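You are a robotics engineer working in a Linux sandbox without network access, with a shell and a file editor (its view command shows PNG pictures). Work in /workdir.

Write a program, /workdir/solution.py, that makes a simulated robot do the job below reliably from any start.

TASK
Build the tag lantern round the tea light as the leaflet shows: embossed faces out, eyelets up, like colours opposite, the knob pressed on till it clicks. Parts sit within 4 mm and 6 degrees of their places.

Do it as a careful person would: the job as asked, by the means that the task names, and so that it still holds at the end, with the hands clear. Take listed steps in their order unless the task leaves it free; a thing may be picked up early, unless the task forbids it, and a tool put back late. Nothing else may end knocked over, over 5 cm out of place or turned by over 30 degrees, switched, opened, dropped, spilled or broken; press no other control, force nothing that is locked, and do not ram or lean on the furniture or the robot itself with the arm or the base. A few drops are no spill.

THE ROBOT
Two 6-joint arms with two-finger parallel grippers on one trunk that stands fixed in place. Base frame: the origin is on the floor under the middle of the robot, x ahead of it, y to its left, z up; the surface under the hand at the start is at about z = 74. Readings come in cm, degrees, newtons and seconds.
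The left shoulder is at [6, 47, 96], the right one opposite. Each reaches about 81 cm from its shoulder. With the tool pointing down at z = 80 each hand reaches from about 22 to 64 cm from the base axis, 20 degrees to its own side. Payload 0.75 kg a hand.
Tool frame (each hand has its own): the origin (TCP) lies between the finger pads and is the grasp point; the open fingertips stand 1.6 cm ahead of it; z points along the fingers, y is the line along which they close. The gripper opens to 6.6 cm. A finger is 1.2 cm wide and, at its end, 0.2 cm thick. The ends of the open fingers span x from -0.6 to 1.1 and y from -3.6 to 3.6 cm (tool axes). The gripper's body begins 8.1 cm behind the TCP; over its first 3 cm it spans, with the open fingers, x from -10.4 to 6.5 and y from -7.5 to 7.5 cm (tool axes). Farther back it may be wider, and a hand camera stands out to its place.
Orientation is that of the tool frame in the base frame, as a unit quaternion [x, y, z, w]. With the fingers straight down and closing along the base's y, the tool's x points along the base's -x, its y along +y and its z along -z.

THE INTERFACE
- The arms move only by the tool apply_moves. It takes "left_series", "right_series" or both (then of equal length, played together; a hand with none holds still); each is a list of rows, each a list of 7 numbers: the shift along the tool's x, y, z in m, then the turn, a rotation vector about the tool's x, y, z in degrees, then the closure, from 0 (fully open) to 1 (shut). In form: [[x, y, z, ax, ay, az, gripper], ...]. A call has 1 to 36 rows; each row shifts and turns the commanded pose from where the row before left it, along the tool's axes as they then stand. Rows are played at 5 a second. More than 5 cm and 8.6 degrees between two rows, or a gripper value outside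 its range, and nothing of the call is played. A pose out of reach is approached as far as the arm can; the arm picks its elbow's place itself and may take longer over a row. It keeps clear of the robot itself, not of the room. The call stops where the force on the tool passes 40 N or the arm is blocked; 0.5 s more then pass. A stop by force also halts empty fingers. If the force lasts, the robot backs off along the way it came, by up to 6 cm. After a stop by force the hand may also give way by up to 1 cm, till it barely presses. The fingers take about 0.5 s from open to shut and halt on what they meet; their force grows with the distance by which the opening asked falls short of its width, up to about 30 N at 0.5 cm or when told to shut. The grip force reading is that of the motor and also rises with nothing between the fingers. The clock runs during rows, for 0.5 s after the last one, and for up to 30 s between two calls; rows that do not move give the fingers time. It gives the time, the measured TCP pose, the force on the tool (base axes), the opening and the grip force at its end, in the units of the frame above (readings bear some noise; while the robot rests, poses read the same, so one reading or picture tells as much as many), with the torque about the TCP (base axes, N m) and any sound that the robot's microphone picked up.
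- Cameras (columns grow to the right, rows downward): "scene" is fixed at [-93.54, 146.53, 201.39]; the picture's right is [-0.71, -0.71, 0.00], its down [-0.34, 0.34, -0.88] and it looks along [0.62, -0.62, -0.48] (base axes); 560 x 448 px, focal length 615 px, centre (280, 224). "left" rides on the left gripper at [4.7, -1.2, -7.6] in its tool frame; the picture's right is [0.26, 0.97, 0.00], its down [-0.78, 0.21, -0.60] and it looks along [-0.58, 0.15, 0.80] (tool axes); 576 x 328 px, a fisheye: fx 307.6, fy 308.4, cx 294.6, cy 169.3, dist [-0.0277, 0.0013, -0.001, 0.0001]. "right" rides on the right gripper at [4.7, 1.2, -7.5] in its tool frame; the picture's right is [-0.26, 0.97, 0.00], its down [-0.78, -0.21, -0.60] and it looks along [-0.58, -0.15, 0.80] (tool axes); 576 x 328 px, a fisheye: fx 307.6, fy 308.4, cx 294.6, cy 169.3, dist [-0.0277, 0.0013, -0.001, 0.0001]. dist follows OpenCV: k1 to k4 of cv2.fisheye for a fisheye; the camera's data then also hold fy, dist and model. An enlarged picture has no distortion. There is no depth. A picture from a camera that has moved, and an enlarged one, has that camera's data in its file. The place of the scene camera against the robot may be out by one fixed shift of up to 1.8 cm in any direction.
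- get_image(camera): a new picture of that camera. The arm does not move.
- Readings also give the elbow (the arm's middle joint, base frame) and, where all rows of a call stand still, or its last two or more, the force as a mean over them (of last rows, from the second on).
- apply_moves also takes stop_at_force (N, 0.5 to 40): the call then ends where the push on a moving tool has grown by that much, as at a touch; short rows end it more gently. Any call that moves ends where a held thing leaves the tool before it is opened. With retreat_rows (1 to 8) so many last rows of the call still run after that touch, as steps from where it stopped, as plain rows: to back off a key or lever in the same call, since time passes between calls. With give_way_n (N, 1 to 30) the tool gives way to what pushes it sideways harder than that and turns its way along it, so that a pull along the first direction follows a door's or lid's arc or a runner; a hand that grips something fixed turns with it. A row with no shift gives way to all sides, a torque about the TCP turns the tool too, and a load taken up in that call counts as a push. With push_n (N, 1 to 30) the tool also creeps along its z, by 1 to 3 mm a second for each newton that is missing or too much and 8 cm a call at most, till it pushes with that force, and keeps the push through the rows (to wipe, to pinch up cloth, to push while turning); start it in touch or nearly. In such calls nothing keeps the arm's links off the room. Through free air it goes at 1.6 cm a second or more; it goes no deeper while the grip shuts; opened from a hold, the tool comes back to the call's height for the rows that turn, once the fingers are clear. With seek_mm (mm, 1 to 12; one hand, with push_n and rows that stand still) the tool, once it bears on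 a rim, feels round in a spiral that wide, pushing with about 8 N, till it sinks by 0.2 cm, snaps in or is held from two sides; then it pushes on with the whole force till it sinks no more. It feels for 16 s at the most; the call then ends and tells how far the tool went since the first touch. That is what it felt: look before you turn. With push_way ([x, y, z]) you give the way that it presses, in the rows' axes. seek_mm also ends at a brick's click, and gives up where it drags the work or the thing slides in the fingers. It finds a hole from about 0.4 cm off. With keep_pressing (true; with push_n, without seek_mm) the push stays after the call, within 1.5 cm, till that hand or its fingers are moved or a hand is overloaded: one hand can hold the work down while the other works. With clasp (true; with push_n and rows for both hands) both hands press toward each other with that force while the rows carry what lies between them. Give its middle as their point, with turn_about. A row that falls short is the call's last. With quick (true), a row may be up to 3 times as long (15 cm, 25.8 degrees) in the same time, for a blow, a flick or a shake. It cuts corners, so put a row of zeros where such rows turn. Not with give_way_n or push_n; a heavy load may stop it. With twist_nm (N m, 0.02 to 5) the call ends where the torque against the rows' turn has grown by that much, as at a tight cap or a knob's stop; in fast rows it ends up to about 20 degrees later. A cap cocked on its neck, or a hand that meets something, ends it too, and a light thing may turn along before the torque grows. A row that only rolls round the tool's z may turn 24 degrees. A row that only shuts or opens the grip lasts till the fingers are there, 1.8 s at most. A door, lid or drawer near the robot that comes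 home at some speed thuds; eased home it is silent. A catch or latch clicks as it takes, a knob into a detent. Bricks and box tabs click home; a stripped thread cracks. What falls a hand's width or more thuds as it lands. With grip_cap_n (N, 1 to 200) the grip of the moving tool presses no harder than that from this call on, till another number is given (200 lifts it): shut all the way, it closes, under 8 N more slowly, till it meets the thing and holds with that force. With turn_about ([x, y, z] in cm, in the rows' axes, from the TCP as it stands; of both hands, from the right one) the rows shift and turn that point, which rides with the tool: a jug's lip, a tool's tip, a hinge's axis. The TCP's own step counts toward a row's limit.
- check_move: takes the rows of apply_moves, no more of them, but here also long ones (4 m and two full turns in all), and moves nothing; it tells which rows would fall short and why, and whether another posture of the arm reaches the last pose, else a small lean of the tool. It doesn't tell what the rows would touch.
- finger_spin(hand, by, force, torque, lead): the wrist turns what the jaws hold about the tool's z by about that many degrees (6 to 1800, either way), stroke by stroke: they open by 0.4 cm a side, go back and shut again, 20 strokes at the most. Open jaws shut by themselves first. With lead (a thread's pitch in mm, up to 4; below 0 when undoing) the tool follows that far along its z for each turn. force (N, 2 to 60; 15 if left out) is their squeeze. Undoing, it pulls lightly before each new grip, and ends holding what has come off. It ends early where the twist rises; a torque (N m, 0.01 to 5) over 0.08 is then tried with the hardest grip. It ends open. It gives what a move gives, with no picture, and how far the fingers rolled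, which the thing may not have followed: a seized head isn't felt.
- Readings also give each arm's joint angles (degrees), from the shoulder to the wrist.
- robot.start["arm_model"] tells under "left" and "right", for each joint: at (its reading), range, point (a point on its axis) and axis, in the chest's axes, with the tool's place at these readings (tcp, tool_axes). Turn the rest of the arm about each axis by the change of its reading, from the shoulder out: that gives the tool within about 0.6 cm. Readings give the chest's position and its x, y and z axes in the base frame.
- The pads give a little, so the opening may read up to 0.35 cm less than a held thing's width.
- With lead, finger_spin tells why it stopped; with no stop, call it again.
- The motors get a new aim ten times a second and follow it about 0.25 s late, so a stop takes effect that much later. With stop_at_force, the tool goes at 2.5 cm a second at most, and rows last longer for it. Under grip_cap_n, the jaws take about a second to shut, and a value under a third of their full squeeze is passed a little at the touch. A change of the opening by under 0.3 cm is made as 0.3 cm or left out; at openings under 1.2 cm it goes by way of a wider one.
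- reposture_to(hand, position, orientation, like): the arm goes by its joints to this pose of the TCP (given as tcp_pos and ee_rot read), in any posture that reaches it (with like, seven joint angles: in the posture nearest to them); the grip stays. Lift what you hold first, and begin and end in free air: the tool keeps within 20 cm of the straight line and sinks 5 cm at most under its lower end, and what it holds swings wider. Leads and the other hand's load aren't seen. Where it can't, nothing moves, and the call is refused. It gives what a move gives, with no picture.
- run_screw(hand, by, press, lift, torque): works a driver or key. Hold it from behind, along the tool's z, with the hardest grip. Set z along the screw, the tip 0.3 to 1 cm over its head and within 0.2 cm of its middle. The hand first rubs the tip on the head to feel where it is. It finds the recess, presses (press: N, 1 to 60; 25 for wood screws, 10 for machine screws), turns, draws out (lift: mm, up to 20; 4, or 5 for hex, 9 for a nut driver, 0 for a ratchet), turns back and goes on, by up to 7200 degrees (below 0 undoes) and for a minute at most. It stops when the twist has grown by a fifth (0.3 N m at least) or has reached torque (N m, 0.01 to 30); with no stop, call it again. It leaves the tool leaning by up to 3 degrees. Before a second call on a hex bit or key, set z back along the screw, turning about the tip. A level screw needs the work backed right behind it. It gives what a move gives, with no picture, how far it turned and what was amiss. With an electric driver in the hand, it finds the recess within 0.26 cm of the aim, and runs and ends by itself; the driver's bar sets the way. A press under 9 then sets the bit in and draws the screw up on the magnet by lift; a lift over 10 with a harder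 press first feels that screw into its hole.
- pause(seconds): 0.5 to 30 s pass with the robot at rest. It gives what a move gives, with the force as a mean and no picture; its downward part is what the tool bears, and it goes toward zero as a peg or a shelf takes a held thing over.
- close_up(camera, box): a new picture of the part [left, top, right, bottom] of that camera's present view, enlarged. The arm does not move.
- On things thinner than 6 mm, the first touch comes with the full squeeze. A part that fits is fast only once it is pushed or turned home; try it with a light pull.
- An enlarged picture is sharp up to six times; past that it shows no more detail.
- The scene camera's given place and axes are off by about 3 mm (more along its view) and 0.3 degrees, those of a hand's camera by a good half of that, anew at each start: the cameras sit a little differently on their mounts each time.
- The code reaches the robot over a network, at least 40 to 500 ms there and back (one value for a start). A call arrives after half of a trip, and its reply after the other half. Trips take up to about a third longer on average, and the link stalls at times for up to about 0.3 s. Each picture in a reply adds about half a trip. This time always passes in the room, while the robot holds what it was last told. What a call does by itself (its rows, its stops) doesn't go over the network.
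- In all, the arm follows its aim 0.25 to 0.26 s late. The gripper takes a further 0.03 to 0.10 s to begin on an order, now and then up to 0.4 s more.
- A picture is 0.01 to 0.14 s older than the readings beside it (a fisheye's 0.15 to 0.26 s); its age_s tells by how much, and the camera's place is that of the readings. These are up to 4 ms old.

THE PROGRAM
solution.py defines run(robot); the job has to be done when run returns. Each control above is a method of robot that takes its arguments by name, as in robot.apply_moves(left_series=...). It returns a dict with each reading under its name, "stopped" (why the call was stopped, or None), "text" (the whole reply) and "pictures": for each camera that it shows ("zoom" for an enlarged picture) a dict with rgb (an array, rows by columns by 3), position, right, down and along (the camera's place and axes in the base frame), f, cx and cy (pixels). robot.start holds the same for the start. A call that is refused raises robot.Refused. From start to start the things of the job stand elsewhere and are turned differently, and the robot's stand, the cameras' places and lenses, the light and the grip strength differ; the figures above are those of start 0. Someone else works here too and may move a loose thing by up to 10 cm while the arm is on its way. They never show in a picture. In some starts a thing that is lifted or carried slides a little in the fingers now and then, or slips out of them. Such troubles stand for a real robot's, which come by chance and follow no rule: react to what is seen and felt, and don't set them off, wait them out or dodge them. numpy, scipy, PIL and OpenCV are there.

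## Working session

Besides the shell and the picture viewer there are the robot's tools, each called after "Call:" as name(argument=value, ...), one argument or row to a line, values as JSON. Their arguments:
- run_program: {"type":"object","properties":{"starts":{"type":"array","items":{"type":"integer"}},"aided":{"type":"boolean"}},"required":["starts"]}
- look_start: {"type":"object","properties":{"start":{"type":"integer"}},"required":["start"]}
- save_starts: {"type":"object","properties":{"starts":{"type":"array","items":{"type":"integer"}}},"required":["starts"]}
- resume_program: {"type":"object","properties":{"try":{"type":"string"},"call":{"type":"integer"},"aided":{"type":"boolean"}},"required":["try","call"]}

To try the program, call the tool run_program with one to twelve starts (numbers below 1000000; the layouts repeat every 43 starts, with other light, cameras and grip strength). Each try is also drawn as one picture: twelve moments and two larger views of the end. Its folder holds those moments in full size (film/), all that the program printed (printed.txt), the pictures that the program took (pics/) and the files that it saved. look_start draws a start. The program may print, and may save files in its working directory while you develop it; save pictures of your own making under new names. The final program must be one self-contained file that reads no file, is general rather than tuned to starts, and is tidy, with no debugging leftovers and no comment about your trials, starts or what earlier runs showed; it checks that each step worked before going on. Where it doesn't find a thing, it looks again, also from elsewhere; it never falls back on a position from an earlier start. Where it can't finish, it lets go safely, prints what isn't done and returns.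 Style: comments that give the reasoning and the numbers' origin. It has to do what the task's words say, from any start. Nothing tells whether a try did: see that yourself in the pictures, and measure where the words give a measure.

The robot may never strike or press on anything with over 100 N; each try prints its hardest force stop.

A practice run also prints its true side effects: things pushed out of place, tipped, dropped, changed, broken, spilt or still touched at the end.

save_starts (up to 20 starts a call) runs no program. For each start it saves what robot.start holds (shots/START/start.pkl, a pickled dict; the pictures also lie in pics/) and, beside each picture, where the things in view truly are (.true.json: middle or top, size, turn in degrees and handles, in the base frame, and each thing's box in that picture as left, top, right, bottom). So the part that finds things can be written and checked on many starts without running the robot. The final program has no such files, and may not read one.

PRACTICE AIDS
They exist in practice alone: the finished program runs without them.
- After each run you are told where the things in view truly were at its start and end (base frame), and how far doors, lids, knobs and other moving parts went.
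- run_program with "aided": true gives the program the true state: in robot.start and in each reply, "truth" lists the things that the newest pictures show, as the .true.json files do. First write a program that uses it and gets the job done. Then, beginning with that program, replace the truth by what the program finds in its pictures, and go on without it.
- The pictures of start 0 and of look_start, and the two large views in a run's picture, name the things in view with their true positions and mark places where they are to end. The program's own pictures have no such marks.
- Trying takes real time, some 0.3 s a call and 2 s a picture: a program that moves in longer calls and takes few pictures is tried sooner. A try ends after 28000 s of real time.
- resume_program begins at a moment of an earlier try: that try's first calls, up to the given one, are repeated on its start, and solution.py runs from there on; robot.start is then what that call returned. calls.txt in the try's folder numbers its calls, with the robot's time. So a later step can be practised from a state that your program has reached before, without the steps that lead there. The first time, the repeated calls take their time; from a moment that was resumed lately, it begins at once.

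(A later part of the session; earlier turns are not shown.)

```bash
cd /workdir && cat src/p60_job.py
```

```text
# ======================================================================================
# Grips and seats. A grip is the tool's pose in the part's frame.
# ======================================================================================

def tips(at, toward, lean, roll=0.0):
    """The tool's pose with the middle between the fingers' ends at a point."""
    return tool(at, toward, lean, roll) @ pose([-np.mean(FINGER_END[0]), 0, -FINGER_END[2]])


def low_tips(at, toward, lean):
    """The same with the fingers' lower corners at that point's height."""
    return tips(at + np.ptp(FINGER_END[0]) / 2 * np.sin(lean * RAD) * UP, toward, lean)


def foot_grips():
    """One finger in the recess, the other against a side or, if need be, a corner."""
    for side, lean, way in itertools.product(range(0, 360, 45), (0, 15, 30, 40), (90, -90)):
        outside = 5.0 if side % 90 == 0 else 7.0
        middle = heading(side) * (outside + 1.9) / 2 - (RECESS_DEPTH - 0.05) * UP
        yield (lean / 40) ** 2 + (side % 90 > 0), low_tips(middle, side + way, lean), outside - 1.9


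def tea_light_grips():
    for toward, lean in itertools.product(range(0, 360, 20), (0, 15, 30, 45)):
        yield abs(lean - 15) / 40, low_tips(1.05 * UP, toward, lean), 3.8


def post_grips():
    """The more the hand leans, the lower it must grip for its camera to see the post's lower end."""
    for toward, (lean, height) in itertools.product(range(0, 360, 90), ((10, 8.5), (20, 6.2), (30, 4.7), (40, 3.7))):
        yield abs(lean - 20) / 40, tool(height * UP, toward, lean), 1.6


def tag_grips():
    """By the faces, near the top, so that the fingers end between the posts."""
    for toward, lean, roll in itertools.product((90, -90), (0, 10, 20, 30), (0, 180)):
        if lean or not roll:
            yield lean / 30, tips((TAG_HEIGHT - 2.3) * UP + heading(toward) * lean / 40, toward, lean, roll), 0.2


def frame_grips():
    """Across one of the four bars."""
    for side, lean, way in itertools.product(range(0, 360, 90), (0, 15, 30, 40), (90, -90)):
        middle = 3.35 * heading(side) + heading(side + way) * lean / 60 + 0.25 * UP
        yield abs(lean - 15) / 50, low_tips(middle, side + way, lean), 2.3


def roof_grips():
    """By the cupola."""
    for toward, lean in itertools.product(range(0, 360, 90), (0, 10, 20, 30, 40)):
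        yield lean / 50, low_tips(2.2 * UP, toward, lean), 2.85


def knob_grips(leans=(0, 10, 20, 30)):
    """Across the ball, square to its axis; the fingers end 0.5 cm past its middle."""
    for toward, lean in itertools.product(range(0, 360, 30), leans):
        yield abs(wrap(lean, 180)) / 30, tips(0.2 * UP, toward, lean) @ pose([0, 0, 0.5]), 2.0


def resting(shape, R, spot):
    """The pose of a shape that is turned by R and lies on the ground with its middle over a spot."""
    middle, corners = R @ (shape.low + shape.high) / 2, shape.corners @ R.T
    return pose(spot - np.r_[middle[:2], corners[:, 2].min()], R)


def any_lean(grips, leans):
    """Grips at any of these leans, all at the same cost."""
    return lambda: ((0, *rest) for _, *rest in grips(leans))


# For laying a part down anew: its grips, and the tilts at which it may be let go, with their costs.
TURNING = {KNOB: (any_lean(knob_grips, range(-170, 181, 10)), {0: 0, 10: 0.5, 90: 5, 100: 5.5}),
           POST: (post_grips, {0: 0}), TEA_LIGHT: (tea_light_grips, {0: 0}),
           FRAME: (frame_grips, {0: 0}), ROOF: (roof_grips, {0: 0})}


def entering(seat, low, height, inset=0.0, tilt=0.0):
    """A part's pose on the way to its seat. Its point `low` is `height` above its place and drawn
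    `inset` toward the middle, and the part is tilted so that this point goes in first."""
    outward = np.sign(low) * [1, 1, 0]
    return seat @ pose(low - inset * outward + height * UP, turn(np.cross(UP, outward) * tilt)) @ pose(-low)


def splayed(post, tag):
    """Poses of a post that leans away from a tag by all of its play, which is about 2.3 degrees."""
    away = bearing(post[:3, 3] - tag[:3, 3])
    return [pose(post[:3, 3], turn(2.3 * heading(away + 90 + aside)) @ post[:3, :3]) for aside in (-25, 0, 25)]


def spun(T, step):
    return [T @ upright((0, 0, 0), yaw) for yaw in range(0, 360, step)]


def in_view(arm, points):
    local = apply(inverse(arm.camera.world), points)
    pixels = project(arm.lens, local)
    return points[(local[:, 2] > 1) & ((pixels > 6) & (pixels < HAND_PICTURE - 6)).all(1)]


def outline(*bodies):
    return np.vstack([apply(body.world, body.shape.dots) for body in bodies])


def open_for(width):
    """Fingers that come at a part leave it 0.9 cm on either side."""
    return round(min(width + 1.8, 6.5), 1)


def stand_off(part, grip, opening):
    """How far behind a grip the open fingers are well clear of the part, though 1 cm out."""
    for back in (6, 8, 10):
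        if gap_between(make_hand(opening), grip @ pose([0, 0, -back]), part.shape, np.eye(4)) > 1.6:
            return back
    return 11


# ======================================================================================
# Handling: taking a part, measuring it over its seat, letting go.
# ======================================================================================

class Hands(Survey):
    def __init__(self, robot):
        super().__init__(robot)
        self.built, self.seats = [self.foot], {}
        self.worker = self.right  # the arm that last reached for something
        self.laid = []  # poses in which the part in hand has been laid before, and so of no help

    @property
    def landmarks(self):
        """What gives the lantern's place best: tags mirror their surroundings, and hide the tea light."""
        return [body for body in self.built if body.shape in (FOOT, POST, FRAME, ROOF)]

    def free_arms(self, usual):
        """The arms that may go on with a part: the one that holds it, or else both, the usual one first."""
        return [self.worker] if self.worker.held else [usual, self.other(usual)]

    def plan(self, arm, part, grips, seats, rise, without=()):
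        """The grip, its width and the seat that suit best, or None. `seats` gives (cost, pose)
        pairs for a grip, and the part must come from `rise` above its seat."""
        obstacles = self.obstacles(arm, [part, *without])

        def options():
            for cost, grip, width in [(0, inverse(arm.pads.T @ part.T), arm.reading("opening"))] if arm.held else grips:
                T, opening, shut = part.world @ grip, open_for(width), round(width, 1)
                taking = [] if arm.held else [(T, opening), (shifted(T, 4 * UP), shut),
                                              (T @ pose([0, 0, -stand_off(part, grip, opening)]), opening)]
                if taking and (T[2, 2] > -0.3 or not self.choose(arm, [(0, taking, True)], obstacles)):
                    continue
                for more, seat in seats(grip):
                    T, loose = seat @ grip, round(min(width + 1.2, 6.5), 1)
                    if T[2, 2] < -0.3:
                        leaving = [(T, loose), (T @ pose([0, 0, -5]), loose), (shifted(T, rise * UP), shut)]
                        yield cost + more, taking + leaving, grip, width, seat

        return self.choose(arm, options(), obstacles)

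    def take(self, arm, part, grip, width):
        """Comes at a part along the fingers, looking twice on the way, and shuts them on it."""
        self.worker = arm
        arm.grip(open_for(width))
        far = stand_off(part, grip, open_for(width))
        # A tag hardly shows edge-on, so the first look at it is from before its face.
        aside = 4.0 * part.world[:3, 0] * (part.name == "tag")
        self.travel(arm, shifted(part.world @ grip @ pose([0, 0, -far]), aside))
        on_board = part.parent is not None and part.parent.name == "board"
        views, free = [], [part, part.parent] if on_board else [part]
        part.doubt = np.array([0.05, 0.05, 0.02, 0.7, 0.7, 1.5] if on_board else [0.3, 0.3, 0.15, 2, 2, 3])
        for way, enough in (((far, far - 3.5), 0.35), ((0,), 0.2)):
            for view in views:  # so short a move is read to about 0.5 mm, which joins the views
                view.camera.parent.attach(arm.hand)
                view.camera.parent.doubt = np.array([0.05, 0.05, 0.05, 0.2, 0.2, 0.2])
            views.append(self.picture(arm, in_view(arm, outline(part)), 1.2))
            fit = Fit(views, [part], free + [view.camera.parent for view in views])
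            fit.run() if len(views) == 1 else fit.search(0.3).polish()
            if Fit(views[-1:], [part], free).support()[0] < enough:
                raise Lost(part)
            arm.correct(arm.hand.T)
            arm.line(*[part.world @ grip @ pose([0, 0, -back]) for back in way])
        arm.settle(part.world @ grip, 0.1)
        if not width - 0.5 < arm.grip(0) < width + 0.35:
            raise Lost(part)
        arm.hold(part, grip)

    def lift(self, arm):
        """Straight up, until the part is clear of its holder, in which it may rub."""
        part, obstacles = arm.held, self.obstacles(arm)
        clear = (up for up in range(3, 14) if self.room([(part.shape, shifted(part.world, up * UP))], obstacles) > 0.5)
        arm.line(shifted(arm.pose(), next(clear, 4) * UP), step=0.8, free=False)
        arm.line(shifted(arm.pose(), UP))

    def let_go(self, arm):
        arm.release()
        arm.grip(min(arm.reading("opening") + 1.3, 6.5))
        arm.line(arm.pose() @ pose([0, 0, -5]), step=1.0)

    def back_off(self, arm):
        """Out of whatever the hand was doing: upward with what it holds, else back along the open fingers."""
        if not arm.held:
            arm.grip(min(arm.reading("opening") + 1.5, 6.5))
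        for _ in range(5):
            T = shifted(arm.pose(), 3 * UP) if arm.held else arm.pose() @ pose([0, 0, -4])
            if self.room(arm.bodies(), self.obstacles(arm)) > 2 or arm.posture(T) is None:
                return
            arm.line(T, step=0.8, free=False)

    def spare_spots(self, arm, part, radius, shun):
        """Free places to lay a part down, flat for 4 cm round, near it and at the arm's easiest reach.
        A hand needs 13 cm to work round the lantern, and round whatever else is to be shunned."""
        disc = Shape().solid(round_stack((radius + 1, 0.3), (radius + 1, 3), sides=12), edges=False)
        obstacles, spots = self.obstacles(arm, [part]), []
        for x, y in itertools.product(np.arange(self.table_front + radius + 4, 60, 3), range(-47, 44, 3)):
            heights = {self.ground(point) for point in circle(min(radius + 1, 4), 0, (x, y), 8)}
            spot = np.array([x, y, max(heights)])
            if len(heights) == 1 and self.room([(disc, pose(spot))], obstacles, 0.1) > 0.1:
                crowding = sum(max(0, 13 + radius + 4 * (body is self.foot) - np.linalg.norm((spot - body.at)[:2]))
                               for body in (self.foot, *shun))
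                reach = abs(np.linalg.norm((spot - arm.shoulder)[:2]) - 42)
                spots.append((np.linalg.norm(spot - part.at) / 3 + reach + 3 * crowding, spot))
        return [spot for _, spot in sorted(spots, key=lambda rated: rated[0])[:8]]

    def lay_anew(self, user, part, shun=()):
        """Lays a part where and how the arm that is to use it takes it more easily: upright if it will
        stand so, else lying with its lower end away from the shoulder, since a hand leans best that way,
        and 45 degrees outward, since a lean straight ahead would straighten the wrist."""
        if part.name == "tag":
            return self.regrip_tag(user, part)
        grips, tilts = TURNING[part.shape]
        if part.shape is KNOB and not self.worker.held:  # it is round, so any grip whose closing line is level will do
            part.T = pose(part.at, turn([0, 0, bearing(part.T[:3, 2])]) @ turn([0, tilt_of(part.T), 0]))
        size, outward = part.shape.high - part.shape.low, 45 * np.sign(user.shoulder[1])
        spots = {tilt: self.spare_spots(user, part, np.linalg.norm(size if tilt else size[:2]) / 2, shun)
                 for tilt in tilts}

        def seats(grip):
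            level = turn([0, 0, 90 - bearing(grip[:3, 1])])
            for (tilt, cost), yaw, way in itertools.product(tilts.items(), range(0, 360, 30), (1, -1)):
                R = turn([0, 0, yaw]) @ turn([0, way * tilt, 0]) @ level
                for rank, spot in enumerate(spots[tilt] if tilt or way > 0 else []):
                    astray = abs(wrap(bearing(-R[:, 2]) - bearing(spot - user.shoulder) - outward)) * (tilt > 45)
                    tried = any(np.linalg.norm(T[:3, 3] - spot) < 7 and T[:3, 2] @ R[:, 2] > 0.9 for T in self.laid)
                    yield cost + astray / 20 + rank / 20 + 3 * tried, resting(part.shape, R, spot)

        for arm in self.free_arms(user):
            plan = self.plan(arm, part, grips(), seats, 3)
            if plan:
                break
        else:
            raise Trouble(f"no grip on the {part.name} is free and within reach")
        grip, width, seat = plan
        self.park(self.other(arm))
        if not arm.held:
            self.take(arm, part, grip, width)
            self.lift(arm)
        self.set_down(arm, seat)
        self.let_go(arm)
        self.laid.append(seat)
        if tilt_of(seat) < 1:
            part.T = upright([*part.at[:2], seat[2, 3]], yaw_of(part.T))
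        elif not self.inspect(arm, part, part.middle[:2]):
            raise Lost(part)

    def regrip_tag(self, arm, tag):
        """A tag won't stand alone. If the grip on it is awkward it is set on its edge, where it leans on
        the loosened fingers while they turn upright along it, and shut again."""
        if not arm.held:
            raise Trouble("no grip on the tag is free and within reach")
        old = inverse(arm.pads.T @ tag.T)
        new = min((grip for cost, grip, _ in tag_grips() if cost == 0), key=lambda grip: np.linalg.norm(grip - old))
        seats = [(rank / 20, upright(spot, yaw)) for rank, spot in enumerate(self.spare_spots(arm, tag, 4, []))
                 for yaw in range(0, 360, 20)]
        plans = [(cost, [(shifted(seat @ grip, up * UP), 1.2) for grip in (old, new) for up in (0, 3)], seat)
                 for cost, seat in seats]
        seat, = self.choose(arm, plans, self.obstacles(arm)) or [None]
        if seat is None:
            raise Trouble("there is no place to take the tag anew")
        self.park(self.other(arm))
        self.set_down(arm, seat)
        arm.release()
        arm.grip(0.7)
        arm.line(seat @ new, step=0.4)
        if arm.grip(0) < 0.05:
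            raise Lost(tag)
        arm.hold(tag, new)
        arm.line(shifted(arm.pose(), 3 * UP))

    def set_down(self, arm, seat):
        """Brings the held part to rest on the ground; the last 2.5 mm are the arm's doubt of its height."""
        self.travel(arm, arm.carrying(shifted(seat, 3 * UP)))
        arm.line(arm.carrying(shifted(seat, 0.4 * UP)), step=0.6)
        arm.line(arm.carrying(shifted(seat, -0.25 * UP)), step=0.25, free=False)

    def put_down(self, arm):
        """Sets a held part down just as it is held, on a free spot if there's a way to one."""
        part = arm.held
        if part is None:
            return
        for spot in self.spare_spots(arm, part, np.linalg.norm(part.shape.high - part.shape.low) / 2, []):
            with contextlib.suppress(Trouble):
                if arm.held:
                    self.set_down(arm, resting(part.shape, part.world[:3, :3], spot))
                break
        self.let_go(arm)

    def pictures(self, arm, focus):
        """Two enlarged pictures: the focus with what surrounds it, and the focus alone."""
        wide = outline(*self.built, *[arm.held for arm in (self.left, self.right) if arm.held])
        wide = np.vstack([focus, wide[np.linalg.norm(wide - focus.mean(0), axis=1) < 9]])
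        return [self.picture(arm, points) for points in (in_view(arm, wide), in_view(arm, focus)) if len(points) > 1]

    def watch(self, arm, focus, slant, azimuths, stations):
        """Sends the other hand to look at the focus, out of the way of this one's `stations`.
        From 20 cm, some 8 cm show between its fingers; the roof is wider."""
        other = self.other(arm)
        extra = [body for T in stations for body in arm.bodies(arm.reach(T))]
        sight = [(body.shape, body.world) for body in self.things if body is not self.foot] + arm.bodies()[:2]
        distance = 24 if arm.held.shape is ROOF else 20
        self.travel(other, self.viewpoint(other, focus, distance, slant, azimuths, extra, sight))

    def side_views(self, other, focus):
        """Pictures by the watching hand, laid on the lantern, which a touch may have shifted a little."""
        views, foot = self.pictures(other, focus), self.foot
        foot.doubt = np.array([0.3, 0.3, 0, 0, 0, 1.2])
        free = [foot, other.hand] + [body for body in (self.frame, self.roof) if body in self.built]
        start, tries = [body.T for body in free], []
        for scale in (1.3, 3, 0.7, 5):
            Fit(views, self.landmarks, free[:2]).search(scale).run()
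            tries.append((Fit(views, self.landmarks, free).polish().support()[0], [body.T for body in free]))
            put(free, start)
            if tries[-1][0] > 0.8:
                break
        share, poses = max(tries, key=lambda tried: tried[0])
        if share < 0.45:
            raise Lost(foot)
        put(free, poses)
        other.correct(other.hand.T)
        return views

    def measure(self, arm, base, focus, pushed=False):
        """Finds the held part against the `base` that is to take it, in the pictures of both hands.

        Posts stand all but straight, unless the part may have `pushed` them aside."""
        held, other, loose = arm.held, self.other(arm), [body for body in base if body is not self.foot]
        put(self.seats, self.seats.values())
        side, own = self.side_views(other, focus), self.pictures(arm, focus)
        views, both = own + side, self.landmarks + [held]
        start = arm.hand.T, arm.pads.T
        for scale in (1, 3):  # the wider search is for a part that has slid in the fingers
            arm.hand.T, arm.pads.T = start
            Fit(own, [held], [arm.pads]).search(scale).search(0.3).polish()
            Fit(views, both, [arm.hand]).search(1.6).search(0.4)
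            Fit(views, [held], [arm.pads]).search(0.7 * scale).polish()
            for body in loose:
                if pushed or body.shape is not POST:
                    seat = self.seats[body]
                    starts = [seat] + (splayed(seat, inverse(self.foot.world) @ held.world) if pushed else [])
                    best_of(body, starts, lambda: Fit(views, [body], [body]).search(2).search(1).polish().support()[0])
            fit = Fit(views, both, [arm.pads, arm.hand, other.hand] + loose).polish((6, 4, 3, 3))
            if fit.support(held)[0] > 0.45:
                arm.correct(arm.hand.T)
                return fit
        arm.hand.T, arm.pads.T = start
        raise Lost(held)

    def find_in_hand(self, arm):
        """The held part has swung in the fingers. The other hand looks at it from the side, and
        every pivot about the line on which they close is tried."""
        part, other = arm.held, self.other(arm)
        middle = np.array([0.3, 0, 0.8])  # of the pads
        pivots = [pose(middle, turn([0, angle, 0])) @ pose(-middle) for angle in range(-60, 61, 10)]
        points = np.vstack([apply(arm.pose() @ pivot @ part.T, part.shape.dots) for pivot in pivots[3:10:3]])[::5]
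        sight = [(body.shape, body.world) for body in self.things if body is not part]
        azimuths = bearing(arm.pose()[:3, 1]) + np.array([20, -20, 160, -160])
        self.travel(other, self.viewpoint(other, points, 26, 65, azimuths, sight=sight))
        views = [self.picture(hand, in_view(hand, points), 1.5) for hand in (arm, other)]
        start = other.hand.T

        def attempt():
            merit = Fit(views, [part], [arm.pads, other.hand]).search(2.5).run().merit(20, 80)
            other.hand.T = start
            return merit

        best_of(arm.pads, pivots, attempt)

    def line_up(self, arm, goal, points, within):
        """Hovers 3 mm over a pose of the held part; tells whether a dip of the shoulder alone would now
        bring its `points` there `within` so many cm along its x and y. Elbow and wrist stick and then
        jump by 1 or 2 mm: it takes some tries, and while the part goes in they had better rest."""
        grip, middle = arm.pads.T @ arm.held.T, points.mean(0)
        z, point = apply(goal, middle)[2], apply(grip, middle)
        aim = arm.dipped(arm.reach(arm.carrying(goal)), point, z + 0.3)
        rested = False
        for attempt in range(24):
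            joints = arm.joints()
            miss = apply(inverse(goal) @ arm.pose(arm.dipped(joints, point, z)) @ grip, points) - points
            high_enough = 0.1 < apply(arm.pose(), point)[2] - z < 0.6
            good = high_enough and (np.abs(miss[:, :2]) < np.add(within, 0.003 * attempt)).all()
            if good and rested:
                return True
            rested = good
            arm.follow([joints if good else np.r_[aim[0], joints[1], aim[2:]] if high_enough else aim])
        return False

    def dip(self, arm, depth):
        """Lowers the held part by the shoulder alone."""
        point = (arm.pads.T @ arm.held.T)[:3, 3]
        joints, z = arm.joints(), arm.held.at[2]
        arm.follow([arm.dipped(joints, point, z - depth * part) for part in (0.25, 0.5, 0.75, 1)], free=False)
```

```bash
cd /workdir && sed -n 90,135p runs/052_start498/log.txt | cut -c1-240
```

```text
 222  281s   side 0.96 foot at [35.66 -7.15 75.1 ] yaw 9 tilt 0.0 | err [0.56 0.65 0.  ] yaw 1 true tilt 0
 224  283s confirm True [-0.   -0.01 -0.02] [ 0.1  0.1 -0.4] [  0.89 764.  ] post at [38.27 -3.51 81.28] yaw 99 tilt 0.1 | err [ 0.57  0.69 -0.02] yaw 1 true tilt 0
 224  283s == checkpoint 05
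 224  284s plan left post pick lean 20 toward -7 x [-0.93  0.12 -0.34] seat lean 20 toward -81 x [-0.15  0.93 -0.34] [32.04 -4.56 74.6 ] tilt 0 q [17. 34. 91. -7. 32. 10.] [ 63.  43.  75.   7.  41. -26.]
 224  284s plan left post pick lean 20 toward -7 x [-0.93  0.12 -0.34] seat lean 20 toward -81 x [-0.15  0.93 -0.34] [32.04 -4.56 74.6 ] tilt 0 q [17. 34. 91. -7. 32. 10.] [ 63.  43.  75.   7.  41. -26.]
 231  292s   at grip [  0.87 456.  ] post at [57.35 34.37 81.47] yaw 172 tilt 0.3 | err [-0.55  1.17 -0.03] yaw 1 true tilt 0
 233  293s   settled [0.33 0.05 0.98] mm
 234  293s took [  0.55 456.  ] open 1.51 F [1.4, -0.3, -0.6] post at [57.48 34.34 81.61] yaw 173 tilt 0.5 | err [-0.52  1.14  0.11] yaw 2 true tilt 0
 235  295s   touchy line miss [-0.12 -0.09 -0.25 -0.27  0.51 -0.11] F [0.5, -1.0, -3.9]
 242  308s   side 0.90 foot at [35.58 -7.08 75.1 ] yaw 10 tilt 0.0 | err [0.48 0.72 0.  ] yaw 2 true tilt 0
 244  311s   measure rel [ 0.38 -0.09  0.75] [ 0.  -0.6 -0.5] own/side 0.80/291 0.98/205 sup [0.92, 0.97, 0.86, 0.9, 0.87] pads [ 0.16  0.01 -0.05] [-0.1  0.2  0.1] tops []
 247  316s   side 0.91 foot at [35.58 -7.07 75.1 ] yaw 10 tilt 0.0 | err [0.48 0.73 0.  ] yaw 2 true tilt 0
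 249  318s   measure rel [-0.12 -0.35  0.08] [-8.1  7.4 -0.1] own/side 0.77/276 0.63/215 sup [0.92, 0.95, 0.88, 0.91, 0.71] pads [ 0.18  0.01 -0.03] [0.  0.3 0.2] tops []
 255  322s   settled [ 0.46 -0.05  0.44] mm
 256  326s   touchy line miss [ 0.31 -0.64  1.84 -2.09 -0.97 -0.01] F [-3.9, 5.6, 12.3]
 257  327s   touchy line miss [-0.02  0.08 -0.13 -0.03  0.17 -0.07] F [0.4, -2.1, -3.7]
 259  329s   side 0.88 foot at [35.6  -7.01 75.1 ] yaw 9 tilt 0.0 | err [0.6  0.69 0.  ] yaw 1 true tilt 0
 261  332s   measure rel [ 0.11 -0.22  0.51] [-0.9 -7.6  4.1] own/side 0.76/321 0.74/223 sup [0.9, 0.99, 0.79, 0.95, 0.75] pads [ 0.05  0.06 -0.  ] [-1.7 10.  -3.1] tops []
 264  335s   side 0.88 foot at [35.61 -7.01 75.1 ] yaw 9 tilt 0.0 | err [0.61 0.69 0.  ] yaw 1 true tilt 0
 266  339s   measure rel [-0.28 -0.2   0.66] [-8.3  8.6 -3.6] own/side 0.79/290 0.90/247 sup [0.93, 0.94, 0.74, 0.91, 0.84] pads [ 0.01  0.01 -0.08] [-0.3  9.1  0.1] tops []
 269  342s   settled [0.49 0.47 0.01] mm
 270  346s   touchy line miss [ 0.4  -0.9   1.81 -1.93 -1.24 -0.01] F [-3.1, 5.9, 10.9]
 271  347s   touchy line miss [-0.02 -0.   -0.02 -0.1  -0.   -0.38] F [0.8, -0.7, -3.6]
 274  353s   side 0.92 foot at [35.48 -6.92 75.1 ] yaw 9 tilt 0.0 | err [0.48 0.68 0.  ] yaw 1 true tilt 0
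 276  357s   measure rel [-0.16 -0.25  0.85] [-0.9 -8.6  0.1] own/side 0.81/290 0.88/205 sup [0.93, 0.9, 0.92, 0.98, 0.84] pads [-0.19  0.01 -0.04] [-0.  19.8 -0. ] tops []
 278  359s !! RECOVER post Trouble("the left arm was held up on its way (it would have met the other arm or a joint's limit)") ['keep_trying:235', '<lambda>:223', 'place:260', 'insert:375', 'enter:388', 'ease_in:405', 'line:271', 'follow:24
 278  359s == checkpoint rec278
 281  365s   touchy line miss [ 0.02  0.   -0.74  0.74  0.09 -0.46] F [1.2, -0.7, -4.3]
 281  365s plan left post pick lean 31 toward -79 x [-0.12  0.85 -0.52] seat lean 40 toward -81 x [-0.12  0.76 -0.64] [31.88 -4.29 74.6 ] tilt 0 q [ 63.  34.  83.  15.  32. -34.] [ 61.  38.  94.  51.  16. -71.]
 287  377s   side 0.94 foot at [35.47 -6.87 75.1 ] yaw 9 tilt 0.0 | err [0.47 0.73 0.  ] yaw 1 true tilt 0
 289  379s   measure rel [0.03 0.08 1.01] [ 0.4  0.3 -0.7] own/side 0.80/282 0.95/225 sup [0.93, 0.94, 0.91, 0.93, 0.87] pads [-0.22  0.01 -0.06] [ 0.2 19.6  0.4] tops []
 291  381s !! RECOVER post Trouble("the left arm was held up on its way (it would have met the other arm or a joint's limit)") ['keep_trying:235', '<lambda>:223', 'place:260', 'insert:375', 'enter:388', 'ease_in:405', 'line:271', 'follow:24
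 291  381s == checkpoint rec291
 293  385s   touchy line miss [ 0.14 -0.13 -0.14  0.45  0.11  0.08] F [0.1, -0.4, -4.0]
 293  385s plan left post pick lean 40 toward -82 x [-0.11  0.76 -0.64] seat lean 40 toward -81 x [-0.13  0.76 -0.64] [31.86 -4.25 74.6 ] tilt 0 q [ 61.  30.  93.  36.  22. -55.] [ 61.  37.  94.  50.  15. -69.]
 299  397s   side 0.94 foot at [35.45 -6.87 75.1 ] yaw 9 tilt 0.0 | err [0.45 0.73 0.  ] yaw 1 true tilt 0
 301  401s   measure rel [0.07 0.36 0.98] [ 0.2  0.1 -0.2] own/side 0.80/284 0.98/246 sup [0.92, 0.94, 0.96, 0.99, 0.88] pads [-0.23  0.02 -0.05] [ 0.  19.4  0.2] tops []
 304  405s   side 0.95 foot at [35.47 -6.85 75.1 ] yaw 9 tilt 0.0 | err [0.47 0.75 0.  ] yaw 1 true tilt 0
 306  410s   measure rel [-0.18 -0.33  0.5 ] [-8.   7.6  0.1] own/side 0.85/282 0.84/266 sup [0.9, 0.96, 0.92, 0.99, 0.84] pads [-0.25  0.02 -0.03] [ 0.2 19.3  0.4] tops []
 309  413s   settled [-0.18  0.33  0.29] mm
 310  417s   touchy line miss [-0.05 -0.46  0.79 -1.26 -0.15 -0.27] F [-0.8, 2.0, 4.2]
 314  421s   side 0.93 foot at [35.5  -6.82 75.1 ] yaw 9 tilt 0.0 | err [0.6  0.88 0.  ] yaw 1 true tilt 0
 316  424s confirm True [-0.01  0.04 -0.01] [0.1 0.1 0.9] [  0.9 888. ] post at [31.88 -4.18 81.29] yaw 100 tilt 0.1 | err [ 0.48  0.82 -0.01] yaw 2 true tilt 0
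 316  425s == checkpoint 06
 316  425s plan right tag pick lean 0 toward -111 x [ 0.02 -1.    0.  ] seat lean 0 toward 88 x [-0.99 -0.15 -0.  ] [35.03 -3.7  76.2 ] tilt 0 q [ 16.  40.  70.  -3.  74. -77.] [56. 39. 68. -3. 76. 46.]
 323  432s   at grip [  0.83 263.  ] tag at [ 55.93 -32.9   80.2 ] yaw -179 tilt 0.1 | err [ 0.93  1.1  -0.  ] yaw 1 true tilt 90
```

```bash
cd /workdir && cat src/p70_build.py
```

```text
# ======================================================================================
# Building the lantern.
# ======================================================================================

# How a part goes in. `low` are its points that enter first and `depth` is how far they go below the
# rim; it counts as in once it is within `slack` of that. The other hand watches at `slant` from the
# vertical. Afterwards the part has `play` (cm and degrees, as a body's doubt) in its seat.
Joint = collections.namedtuple("Joint", "grips low depth slack slant play")
TAG_JOINT = Joint(tag_grips, box_corners((0,), (-2.7, 2.7), (0,)), POST_LENGTH - SOCKET_DEPTH, 0.45, 55,
                  (0.04, 0.06, 0.02, 0.4, 0.3, 0.5))
JOINTS = {
    TEA_LIGHT: Joint(tea_light_grips, circle(1.9, 0, sides=4), RECESS_DEPTH, 0.33, 60, (0.05, 0.05, 0.02, 0.3, 0.3, 0)),
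    POST: Joint(post_grips, square(0.8, 0), SOCKET_DEPTH, 0.7, 58, (0.02, 0.02, 0.02, 0.5, 0.5, 0.7)),
    PINK_TAG: TAG_JOINT,
    TEAL_TAG: TAG_JOINT,
    FRAME: Joint(frame_grips, np.array(CORNERS), PIN_LENGTH, 0.35, 70, (0.15, 0.15, 0.03, 0.3, 0.3, 1.0)),
    ROOF: Joint(roof_grips, square(2.1, -SPIGOT_DEPTH), SPIGOT_DEPTH, 0.4, 70, (0.15, 0.15, 0.03, 0.3, 0.3, 1.5)),
    KNOB: Joint(knob_grips, np.array([[0, 0, -1.1]]), PIN_LENGTH, 0.4, 75, (0.03, 0.03, 0.1, 0.5, 0.5, 0)),
}

# These go in by one corner: drawn in, it finds the hole even when 2 mm off, and pushed to the wall
# it guides the rest. Waypoints are (that corner's height over the rim, inset, tilt).
FUNNELS = {
    TEA_LIGHT: [(0.3, 0.15, 10), (-0.18, 0.15, 10), (-0.2, -0.1, 10), (-0.45, -0.1, 2), (-0.7, 0, 0)],
    POST: [(0.3, 0.25, 8), (-0.25, 0.25, 8), (-0.3, -0.1, 8), (-0.6, -0.12, 5), (-1.1, -0.12, 1), (-1.9, -0.1, 0)],
    ROOF: [(0.3, 0.25, 4), (-0.2, 0.25, 4), (-0.25, -0.1, 4), (-0.6, -0.1, 1), (-1.25, 0, 0)],
}


def clear_height(part):
    """How far over its seat a part is 1.1 cm clear of the rim, or for a tag, of the posts' pins."""
    return JOINTS[part.shape].depth + 1.1 + PIN_LENGTH * (part.name == "tag")


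class Builder(Hands):
    def build(self):
        self.survey()
        self.bring_foot_near()
        self.set_tea_light()
        self.set_posts()
        self.set_tags()
        self.set_frame()
        self.set_roof()
        self.set_knob()

    def undone(self):
        needed = collections.Counter({"tea light": 1, "post": 4, "tag": 4, "frame": 1, "roof": 1, "knob": 1})
        missing = needed - collections.Counter(part.name for part in self.built)
        return [f"{name} ({count} to go)" for name, count in missing.items()] + ["the knob's click"]

    def clear_hands(self):
        """Parks both hands; what one still holds is first laid down on a free spot."""
        for arm in sorted((self.right, self.left), key=lambda arm: arm.held is None):
            for step in (self.put_down, self.park):
                try:
                    step(arm)
                except Trouble as trouble:
                    print(f"Clearing the {arm.side} hand: {trouble}.")

    def building_place(self, without=()):
        """Where both arms reach every side of the lantern: near the table's front, a little to the
        right, since the right arm must stand upright over the tags. The way there must be free."""
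        foot = self.foot
        others = [body for body in self.things if body not in (foot, *without)]
        front = max(35.0, self.table_front + 6)
        places = [foot.T] + [upright((front + dx, y, foot.at[2]), yaw_of(foot.T) + wrap(yaw - yaw_of(foot.T), 90))
                             for dx, y, yaw in itertools.product((0, 2, 4, 7, 10), range(-8, 5), (-5, 10, 25))]

        def cost(T):
            x = max(T[0, 3], front)
            return (((x - front) / 2.5) ** 2 + ((T[1, 3] + 6 + 0.4 * (x - 35)) / 3) ** 2
                    + (wrap(yaw_of(T) - 10, 90) / 15) ** 2 - 0.7 * (T is foot.T))

        return next((T for T in sorted(places, key=cost) if self.foot_can_slide(T, others)), foot.T)

    def foot_can_slide(self, goal, others):
        """Whether the foot passes these things with 1 cm to spare, or as much as it has now."""
        others = [(body.shape, body.world) for body in others]
        need = min(1.0, self.room([(FOOT, self.foot.T)], others, -9) - 0.1)
        way = [between(self.foot.T, goal, part) for part in np.linspace(1, 0.1, 10)]
        return all(self.room([(FOOT, T)], others, need) >= need for T in way)

    def clear_site(self):
        """Lays aside the loose parts that keep the foot more than 1.5 cm from its best place."""
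        loose = {self.roof: self.right, self.tea_light: self.left, self.frame: self.left}
        best = self.building_place(loose)

        def is_aside(part):
            return not self.worker.held and self.foot_can_slide(best, [part])

        for part, arm in loose.items():
            if np.linalg.norm(difference(self.building_place(), best)[:2]) > 1.5 and not is_aside(part):
                if self.knob not in self.things:  # nothing may be laid on it
                    with contextlib.suppress(Trouble):
                        self.find(self.right, self.knob)
                self.keep_trying(arm, part, lambda: is_aside(part) or self.lay_anew(arm, part, [Body(best)]))

    def bring_foot_near(self):
        foot = self.foot
        for _ in range(5):
            self.clear_site()
            goal = self.building_place()
            if goal is foot.T:
                return
            seats = [(4 * (1 - part), between(foot.T, goal, part)) for part in (1, 0.5)]
            for arm in (self.right, self.left):
                plan = self.plan(arm, foot, foot_grips(), lambda _: seats, 4)
                if plan:
                    break
            else:
                return
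            grip, width, seat = plan
            self.park(self.other(arm))
            try:
                self.take(arm, foot, grip, width)
                arm.line(seat @ grip, step=1.0, free=False)
                self.let_go(arm)
            except Trouble as trouble:
                print(f"foot: {trouble}; looking again")
                arm.release()
                self.back_off(arm)
            self.find_lantern(arm)

    def find_lantern(self, arm):
        """Looks where the foot now stands, with all that is built on it; it always lies flat on the table."""
        foot, look = self.foot, LOOKS[FOOT]
        believed = foot.T = upright([*foot.at[:2], TABLE_Z + FOOT_HEIGHT], yaw_of(foot.T))
        foot.doubt = np.array([1.0, 1.0, 0, 0, 0, 6])
        height = outline(*self.built)[:, 2].max() - foot.at[2]
        round_about = [(make_blocks(((-13, 13), (-13, 13), (-3, height))), believed)]
        for swing in (0, 30, -30):
            azimuth = bearing(foot.at - arm.shoulder) + swing
            self.travel(arm, self.viewpoint(arm, outline(foot), 27 + height / 2, 42, [azimuth], round_about))
            overview = self.overview(arm)
            score = patches([overview], look.test, look.width, [look.height])
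            for place in [foot.at[:2]] + peaks(score * around(foot.at, 16), 2):
                view, hand = self.picture(arm, outline(*self.built) + [*(place - foot.at[:2]), 0], 3), arm.hand.T
                starts = [upright([*place, believed[2, 3]], yaw_of(believed) + yaw) for yaw in range(-30, 46, 15)]
                best_of(foot, starts, lambda: Fit([view], self.landmarks, [foot]).search(1.3).run().support()[0])
                if Fit([view], self.landmarks, [foot, arm.hand]).run().merit(20, 60) > ENOUGH_SUPPORT:
                    foot.T = foot.T @ upright((0, 0, 0), -90 * round(wrap(yaw_of(foot.T) - yaw_of(believed)) / 90))
                    return
                foot.T, arm.hand.T = believed, hand
        raise Lost(foot)

    def set_tea_light(self):
        self.fit(self.left, self.tea_light, self.foot, spun(pose(-RECESS_DEPTH * UP), 20), [self.foot])

    def set_posts(self):
        """The far sockets come first, so that no post stands in the hand's way."""
        shoulder = self.left.shoulder
        sockets = sorted(CORNERS, key=lambda corner: -np.linalg.norm(apply(self.foot.T, corner) - shoulder))
        for corner in sockets:
            seats = spun(pose(corner - SOCKET_DEPTH * UP), 90)
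            # Posts that were stood aside go first. One that is far off may suit only a nearer socket.
            spare = sorted((post for post in self.posts if post not in self.built),
                           key=lambda post: (post.parent is not None, post.at[1]))
            post = next((post for post in spare if self.plan_fitting(self.left, post, self.foot, seats)), spare[0])
            self.fit(self.left, post, self.foot, seats, [self.foot])

    def set_tags(self):
        """Pink first, as in the leaflet. The second of a colour goes opposite the first."""
        sides = [0, 90, 180, 270]
        for kind in (PINK_TAG, TEAL_TAG):
            allowed = sides
            pair = [tag for tag in self.tags if tag.shape is kind]
            for tag in sorted(pair, key=lambda tag: -np.linalg.norm(tag.at - self.right.shoulder)):
                if tag not in self.built:
                    seats = [upright(PITCH * heading(side), side) for side in allowed]
                    self.fit(self.right, tag, self.foot, seats, self.posts)
                side = round(yaw_of(tag.T) / 90) % 4 * 90
                sides, allowed = [other for other in sides if other != side], [(side + 180) % 360]

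    def set_frame(self):
        self.fit(self.left, self.frame, self.foot, spun(pose((POST_LENGTH - SOCKET_DEPTH) * UP), 90), self.posts)

    def set_roof(self):
        self.fit(self.right, self.roof, self.frame, spun(pose(FRAME_HEIGHT * UP), 90), [self.frame])

    def set_knob(self):
        self.forget(self.knob)  # with the tags gone, it shows better which end has the hole
        self.fit(self.right, self.knob, self.roof, spun(pose((CUPOLA_TOP + 1.1) * UP), 30), [self.roof])
        for _ in range(5):
            if self.link.clicked:
                return
            try:
                self.press_knob(self.right)
            except Trouble as trouble:
                print(f"knob: {trouble}; trying again")
                self.back_off(self.right)
        if not self.link.clicked:
            raise Trouble("the knob is on its pin but has not clicked")

    def press_knob(self, arm):
        """With the shut fingertips, since between them it would slide at about the 15 N that it needs.
        The push grows by some 1.5 N a step, until the click or well short of the robot's 40 N limit."""
        knob, top = self.knob, apply(self.knob.world, 1.1 * UP)
        toward = min(range(-180, 180, 30), key=lambda way: abs(wrap(way - bearing(top - arm.shoulder))))
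        self.park(self.other(arm))
        self.travel(arm, tips(top + 3.5 * UP, toward, 0))
        arm.grip(0)
        for height in (1.0, 0.4):
            fit = Fit(self.pictures(arm, outline(knob)), self.landmarks + [knob], [arm.hand]).search(2).run()
            if fit.support(self.roof)[0] < 0.4:
                raise Lost(self.roof)
            arm.correct(arm.hand.T)
            arm.line(tips(top + height * UP, toward, 0))
        arm.settle(tips(top + 0.4 * UP, toward, 0), 0.12)
        arm.line(tips(top - 0.2 * UP, toward, 0), step=0.3, free=False)
        joints = arm.joints()
        for depth in np.arange(0.8, 6.5, 0.3):
            stopped = arm.bear_down(joints, depth)["stopped"]
            slid = np.linalg.norm(difference(arm.pose(), arm.pose(joints))[:2]) > 0.5
            if self.link.clicked or stopped or slid or arm.reading("contact_force")[2] > 33:
                break
        arm.bear_down(arm.joints(), 0)
        arm.line(shifted(arm.pose(), 4 * UP), step=0.8, free=False)

    def fit(self, arm, part, parent, seats, base):
        """Brings a part to one of its `seats`, which are given in the frame of the `parent`."""
        self.keep_trying(arm, part, lambda: self.place(arm, part, parent, seats, base))

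    def keep_trying(self, arm, part, step):
        """Repeats a step with a part, which lies on this arm's side, until it tells that it has worked."""
        trouble, self.stale, self.laid = None, [], []
        for _ in range(12):
            try:
                if trouble:
                    self.recover(part, trouble)
                trouble = None
                if part not in self.things:
                    self.find(arm, part)
                if step():
                    return
            except Trouble as new:
                print(f"{part.name}: {new}; trying again")
                trouble = new
        raise Trouble(f"the {part.name} could not be put in its place")

    def place(self, usual, part, parent, seats, base):
        """One go at it, from wherever the part is, and by the other arm if the usual one can't;
        tells whether the part then sits in its seat."""
        joint, self.link.clicked = JOINTS[part.shape], False
        arms = self.free_arms(usual)
        for arm in arms:
            plan = self.plan_fitting(arm, part, parent, seats)
            if plan:
                break
        else:
            self.make_way(arms[0], part, parent, seats)
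            return False
        grip, width, chosen = plan
        seat = Body(inverse(parent.world) @ chosen, parent=parent)
        self.park(self.other(arm))
        if not arm.held:
            self.take(arm, part, grip, width)
            self.lift(arm)
        self.insert(arm, joint, seat, [body for body in base if np.linalg.norm((body.at - seat.at)[:2]) < 5])
        self.let_go(arm)
        part.attach(parent)
        if not (self.link.clicked or self.confirm(arm, part, seat)):
            return False
        part.T, part.doubt, self.seats[part] = seat.T, np.array(joint.play, float), seat.T
        self.built.append(part)
        return True

    def plan_fitting(self, arm, part, parent, seats, without=()):
        offers = [(0, parent.world @ seat) for seat in seats]
        return self.plan(arm, part, JOINTS[part.shape].grips(), lambda _: offers, clear_height(part) + 1.6, without)

    def make_way(self, arm, part, parent, seats):
        """No grip suits both ends of the way. If spare posts are in the hand's way they are stood
        aside, so that the leaflet's order is kept; else the part itself is laid anew."""
        spare = [post for post in self.posts if post in self.things and post not in self.built + [part]]
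        for count in range(1, 0 if arm.held else 4):
            for posts in itertools.combinations(spare, count):
                if self.plan_fitting(arm, part, parent, seats, posts):
                    return self.lay_anew(self.left, posts[0], [part] + [post for post in spare if post is not posts[0]])
        self.lay_anew(arm, part)

    def recover(self, part, trouble):
        """Backs off, lays down what is held in vain, and looks for whatever was lost."""
        lost, arm = trouble.part if isinstance(trouble, Lost) else None, self.worker
        if isinstance(trouble, Slipped):
            self.link.call("pause", seconds=3)  # it may still roll
        self.stale.append(self.last_look)
        self.park(self.other(arm))
        self.back_off(arm)
        if arm.held is not part:
            self.put_down(arm)
        if lost is self.foot:
            self.park(arm)
            self.find_lantern(self.other(arm))
        elif lost in self.posts and lost in self.built:
            self.park(arm)
            self.right_post(self.other(arm), lost)
        elif lost and lost is arm.held:
            self.find_in_hand(arm)
        elif lost in self.things:
            self.forget(lost)
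            self.find(arm, lost)

    def check_post(self, post, views):
        """A tag that is drawn out may drag a post up by 1 cm, where it leans by some 8 degrees and sticks."""
        if Fit(views, [post], [post]).support()[0] > 0.6:
            return
        seat, play = self.seats[post], post.doubt
        post.doubt = np.array([0.05, 0.05, 0.4, 1.5, 1.5, 1])
        starts = [pose(seat[:3, 3] + 0.8 * UP, turn(5 * heading(way)) @ seat[:3, :3]) for way in range(0, 360, 45)]
        share = best_of(post, starts, lambda: Fit(views, [post], [post]).search().polish().merit(50, 100))
        post.doubt = play
        if share > 0.6 and post.T[2, 3] > seat[2, 3] + 0.4:
            raise Lost(post, "sticks aslant in its socket")
        post.T = seat

    def right_post(self, arm, post):
        """The shut fingertips stroke it upright, so that it drops back; they stop 1.5 mm short of where it belongs."""
        seat, leaning = self.foot.world @ self.seats[post], POST_LENGTH * post.world[:3, 2] * [1, 1, 0]
        strokes = []
        for toward, lean in itertools.product(range(0, 360, 30), (0, 15, 30)):
            end = tips(apply(seat, (POST_LENGTH - 0.6) * UP), toward, lean)
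            while gap_between(make_hand(0), end, POST, seat) < 0.15:
                end = shifted(end, 0.05 * heading(bearing(leaning)))
            start = shifted(end, leaning + 2 * unit(leaning))
            strokes.append((lean / 30, [(start, 0), (end, 0)], start, end))
        stroke, opening = self.choose(arm, strokes, self.obstacles(arm, [post])), arm.reading("opening")
        if stroke is None:
            raise Trouble("the leaning post is out of reach")
        arm.grip(0)
        self.travel(arm, stroke[0])
        arm.line(*stroke[::-1], step=0.3, free=False)
        post.T = self.seats[post]
        self.park(arm)
        arm.grip(opening)

    def aim(self, seat, base):
        """The seat's pose; posts lean a little in their sockets, and what goes on them must follow their tops."""
        posts = [post for post in base if post.shape is POST]
        if not posts:
            return seat.world
        tops = np.array([apply(post.T, POST_LENGTH * UP)[:2] for post in posts]) @ [1, 1j]
        sockets = np.array([PITCH * np.sign(post.T[:2, 3]) for post in posts]) @ [1, 1j]
        shift, yaw = tops.mean() - sockets.mean(), np.angle(np.vdot(sockets - sockets.mean(), tops - tops.mean()))
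        R = turn([0, 0, yaw / RAD]) @ seat.T[:3, :3]
        return self.foot.world @ pose(seat.T[:3, 3] + [shift.real, shift.imag, 0], R)

    def insert(self, arm, joint, seat, base):
        """Measures the held part over its seat and puts it in; after a miss it lifts it and measures anew."""
        part = arm.held
        focus = self.focus(part, seat, joint)
        clear = clear_height(part)

        def station(height):
            return arm.carrying(self.aim(seat, base) @ pose(height * UP))

        self.travel(arm, station(clear + 1.3))
        arm.line(station(clear))
        # The watching hand must see what the other can't: a tag's face and edge, the knob along the closing line.
        azimuths = {"tag": yaw_of(seat.world) + np.array([45, 135, -45, -135]),
                    "knob": bearing(station(0)[:3, 1]) + np.array([0, 180])}.get(part.name)
        stations = [station(height) for height in (0, joint.depth, clear + 3)] + self.funnel(arm, joint, seat)[:2]
        self.watch(arm, focus, joint.slant, azimuths, stations)
        for misses in range(8):
            if azimuths is None and misses in (2, 4, 6):  # a view measures poorly along its own line, so try another
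                with contextlib.suppress(Trouble):
                    last = bearing(seat.at - self.other(arm).camera.at)
                    self.watch(arm, focus, joint.slant, [last - 35, last + 35], stations)
            views = self.measure(arm, base, focus).views
            for body in base:
                if body.shape is POST:
                    self.check_post(body, views)
            try:
                if self.enter(arm, joint, seat, base, focus, misses):
                    return
            except Slipped:
                return  # it may have dropped right in; the pictures will tell
            arm.line(shifted(arm.pose(), (clear - 0.5 - self.height(part, seat)) * UP), step=0.4, free=False)
        raise Trouble(f"the {part.name} won't go in")

    def height(self, part, seat):
        return part.at[2] - seat.at[2]

    def enter(self, arm, joint, seat, base, focus, misses):
        """One try at the last centimetres; tells whether the part went down into its seat."""
        if arm.held.shape in FUNNELS:
            return self.ease_in(arm, joint, seat, base, focus, misses)
        return (self.slide_in if arm.held.name == "tag" else self.lower_on)(arm, joint, seat, base, focus)

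    def first_corner(self, arm, joint, seat):
        """The corner toward the shoulder goes in first: that tilt brings the wrist nearer."""
        return min(joint.low.round(6), key=lambda point: np.linalg.norm(apply(seat.world, point) - arm.shoulder))

    def funnel(self, arm, joint, seat, misses=0):
        """The tool's poses for a part that goes in by a corner. The joints' friction may swallow
        the push to the wall, so that grows by 0.7 mm with each miss."""
        low, more = self.first_corner(arm, joint, seat), 0.07 * min(misses, 3)
        return [arm.carrying(entering(seat.world, low, joint.depth + over, inset - more * (inset < 0), tilt))
                for over, inset, tilt in FUNNELS.get(arm.held.shape, [])]

    def ease_in(self, arm, joint, seat, base, focus, misses):
        """Measures the part again once it is tilted over the rim, and leads it down the funnel."""
        part = arm.held
        arm.line(self.funnel(arm, joint, seat)[0])
        self.measure(arm, base, focus)
        first, *rest = self.funnel(arm, joint, seat, misses)
        arm.settle(first, 0.05, point=apply(arm.pads.T @ part.T, self.first_corner(arm, joint, seat)))
        arm.line(*rest, step=0.25, free=False)
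        return self.height(part, seat) < joint.slack

    def pass_rim(self, arm, joint, seat, base, focus, within, depth):
        """Lines the part up over the rim, measures it again from there, and dips it `depth` deep."""
        def rim():
            return self.aim(seat, base) @ pose(joint.depth * UP)

        arm.line(arm.carrying(shifted(rim(), max(0.4, self.height(arm.held, seat) - joint.depth - 0.5) * UP)))
        arm.line(arm.carrying(shifted(rim(), 0.3 * UP)), free=False)
        self.measure(arm, base, focus)
        if not self.line_up(arm, rim(), joint.low, within):
            return False
        self.dip(arm, self.height(arm.held, seat) - joint.depth + depth)
        short = self.height(arm.held, seat) - joint.depth + depth
        if depth / 2 < short < depth - 0.15:
            self.dip(arm, short + 0.3)  # 3 mm more, or 2 N: it follows if only the shoulder's friction held it back
        return joint.depth - self.height(arm.held, seat) > depth / 2

    def slide_in(self, arm, joint, seat, base, focus):
        """A tag has 0.6 mm to spare across its grooves and 1 mm along, and is checked twice on its way.
        With a corner on a post it would swing in the fingers, which shows right after the dip. Beside a
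        groove it can still go down by splaying the posts, and would wedge 1 cm over the foot; 7 cm in,
        such posts stand 5 mm too far apart at the top, and still have play in their sockets."""
        tag = arm.held

        def runs_true():
            self.measure(arm, base, focus, pushed=True)
            tops = np.array([apply(inverse(tag.world) @ post.world, (POST_LENGTH - 1) * UP)[:2] for post in base])
            return tilt_of(tag.world) < 4 and np.abs(tops[:, 0]).max() < 0.22 and np.ptp(tops[:, 1]) < 2 * PITCH + 0.31

        if not (self.pass_rim(arm, joint, seat, base, focus, (0.035, 0.08), 0.8) and runs_true()):
            return False
        heights = joint.depth - np.array([1.6, 2.4, 3.3, 4.4, 5.6, 7])
        arm.creep(*[arm.carrying(seat.world @ pose(height * UP)) for height in heights])
        if not runs_true():
            return False
        arm.line(arm.carrying(seat.world @ pose(0.1 * UP)), step=0.4, free=False)
        return self.height(tag, seat) < joint.slack + 0.2

    def lower_on(self, arm, joint, seat, base, focus):
        """The pins' cones find the frame's holes from 2.5 mm off, the knob's from 1.3 mm. A part that
        comes to rest on a tip is nudged a few times, too lightly to shift the lantern."""
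        part = arm.held
        self.pass_rim(arm, joint, seat, base, focus, (0.05, 0.05), 0.5)
        for _ in range(5):
            if self.height(part, seat) < joint.depth - 0.25:
                arm.line(arm.carrying(self.aim(seat, base) @ pose(-0.15 * UP)), step=0.25, free=False)
                break
            arm.line(arm.carrying(self.aim(seat, base) @ pose((joint.depth - 0.4) * UP)), free=False)
        return self.height(part, seat) < joint.slack or self.link.clicked

    def focus(self, part, seat, joint):
        """Points round the rim that the part must pass."""
        rim = joint.low[0, 2] + joint.depth
        halves = {"tag": (0.8, 3.9), "frame": (3.9, 3.9), "roof": (4.0, 4.0), "tea light": (2.2, 2.2)}
        x, y = (np.linspace(-half, half, int(half) + 2) for half in halves.get(part.name, (1.4, 1.4)))
        return apply(seat.world, box_corners(x, y, (rim + 0.05, rim + 2.2)))

    def confirm(self, arm, part, seat):
        """Whether the part, let go, sits in its seat: that explains the pictures as well as any pose
        near by, or else the best pose is within 3 mm and 4 degrees of it."""
        other, points, shares = self.other(arm), outline(part), []
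        views = self.side_views(other, points) + self.pictures(arm, points)
        Fit(views, self.landmarks, [arm.hand]).run()
        for T, doubt in ((seat.T, JOINTS[part.shape].play), (part.T, (0.25, 0.25, 0.25, 2.5, 2.5, 2.5))):
            part.T, part.doubt = T, np.array(doubt, float)
            Fit(views, [part], [part]).run()
            shares.append(Fit(views, self.landmarks + [part], [part, arm.hand, other.hand]).polish().support(part)[0])
        if max(shares) < 0.35:
            raise Lost(part)
        # Of a tag in its grooves only the top shows well, and that but to 6 mm. One that has
        # missed a groove is 9 mm aside (half a post and half a tag), or wedged 1 cm too high.
        is_tag = part.name == "tag"
        top = pose(TAG_HEIGHT * UP * is_tag)
        miss = inverse(seat.world @ top) @ part.world @ top
        miss[2, 3] = max(miss[2, 3], 0)  # it can't have sunk into its seat
        askew = max(tilt_of(miss) * (not is_tag), abs(yaw_of(miss)) * (part.shape not in (TEA_LIGHT, KNOB)))
        near = np.linalg.norm(miss[:3, 3]) < 0.3 + 0.35 * is_tag and askew < 4
        return near or shares[0] > max(0.6, 0.95 * shares[1])
```

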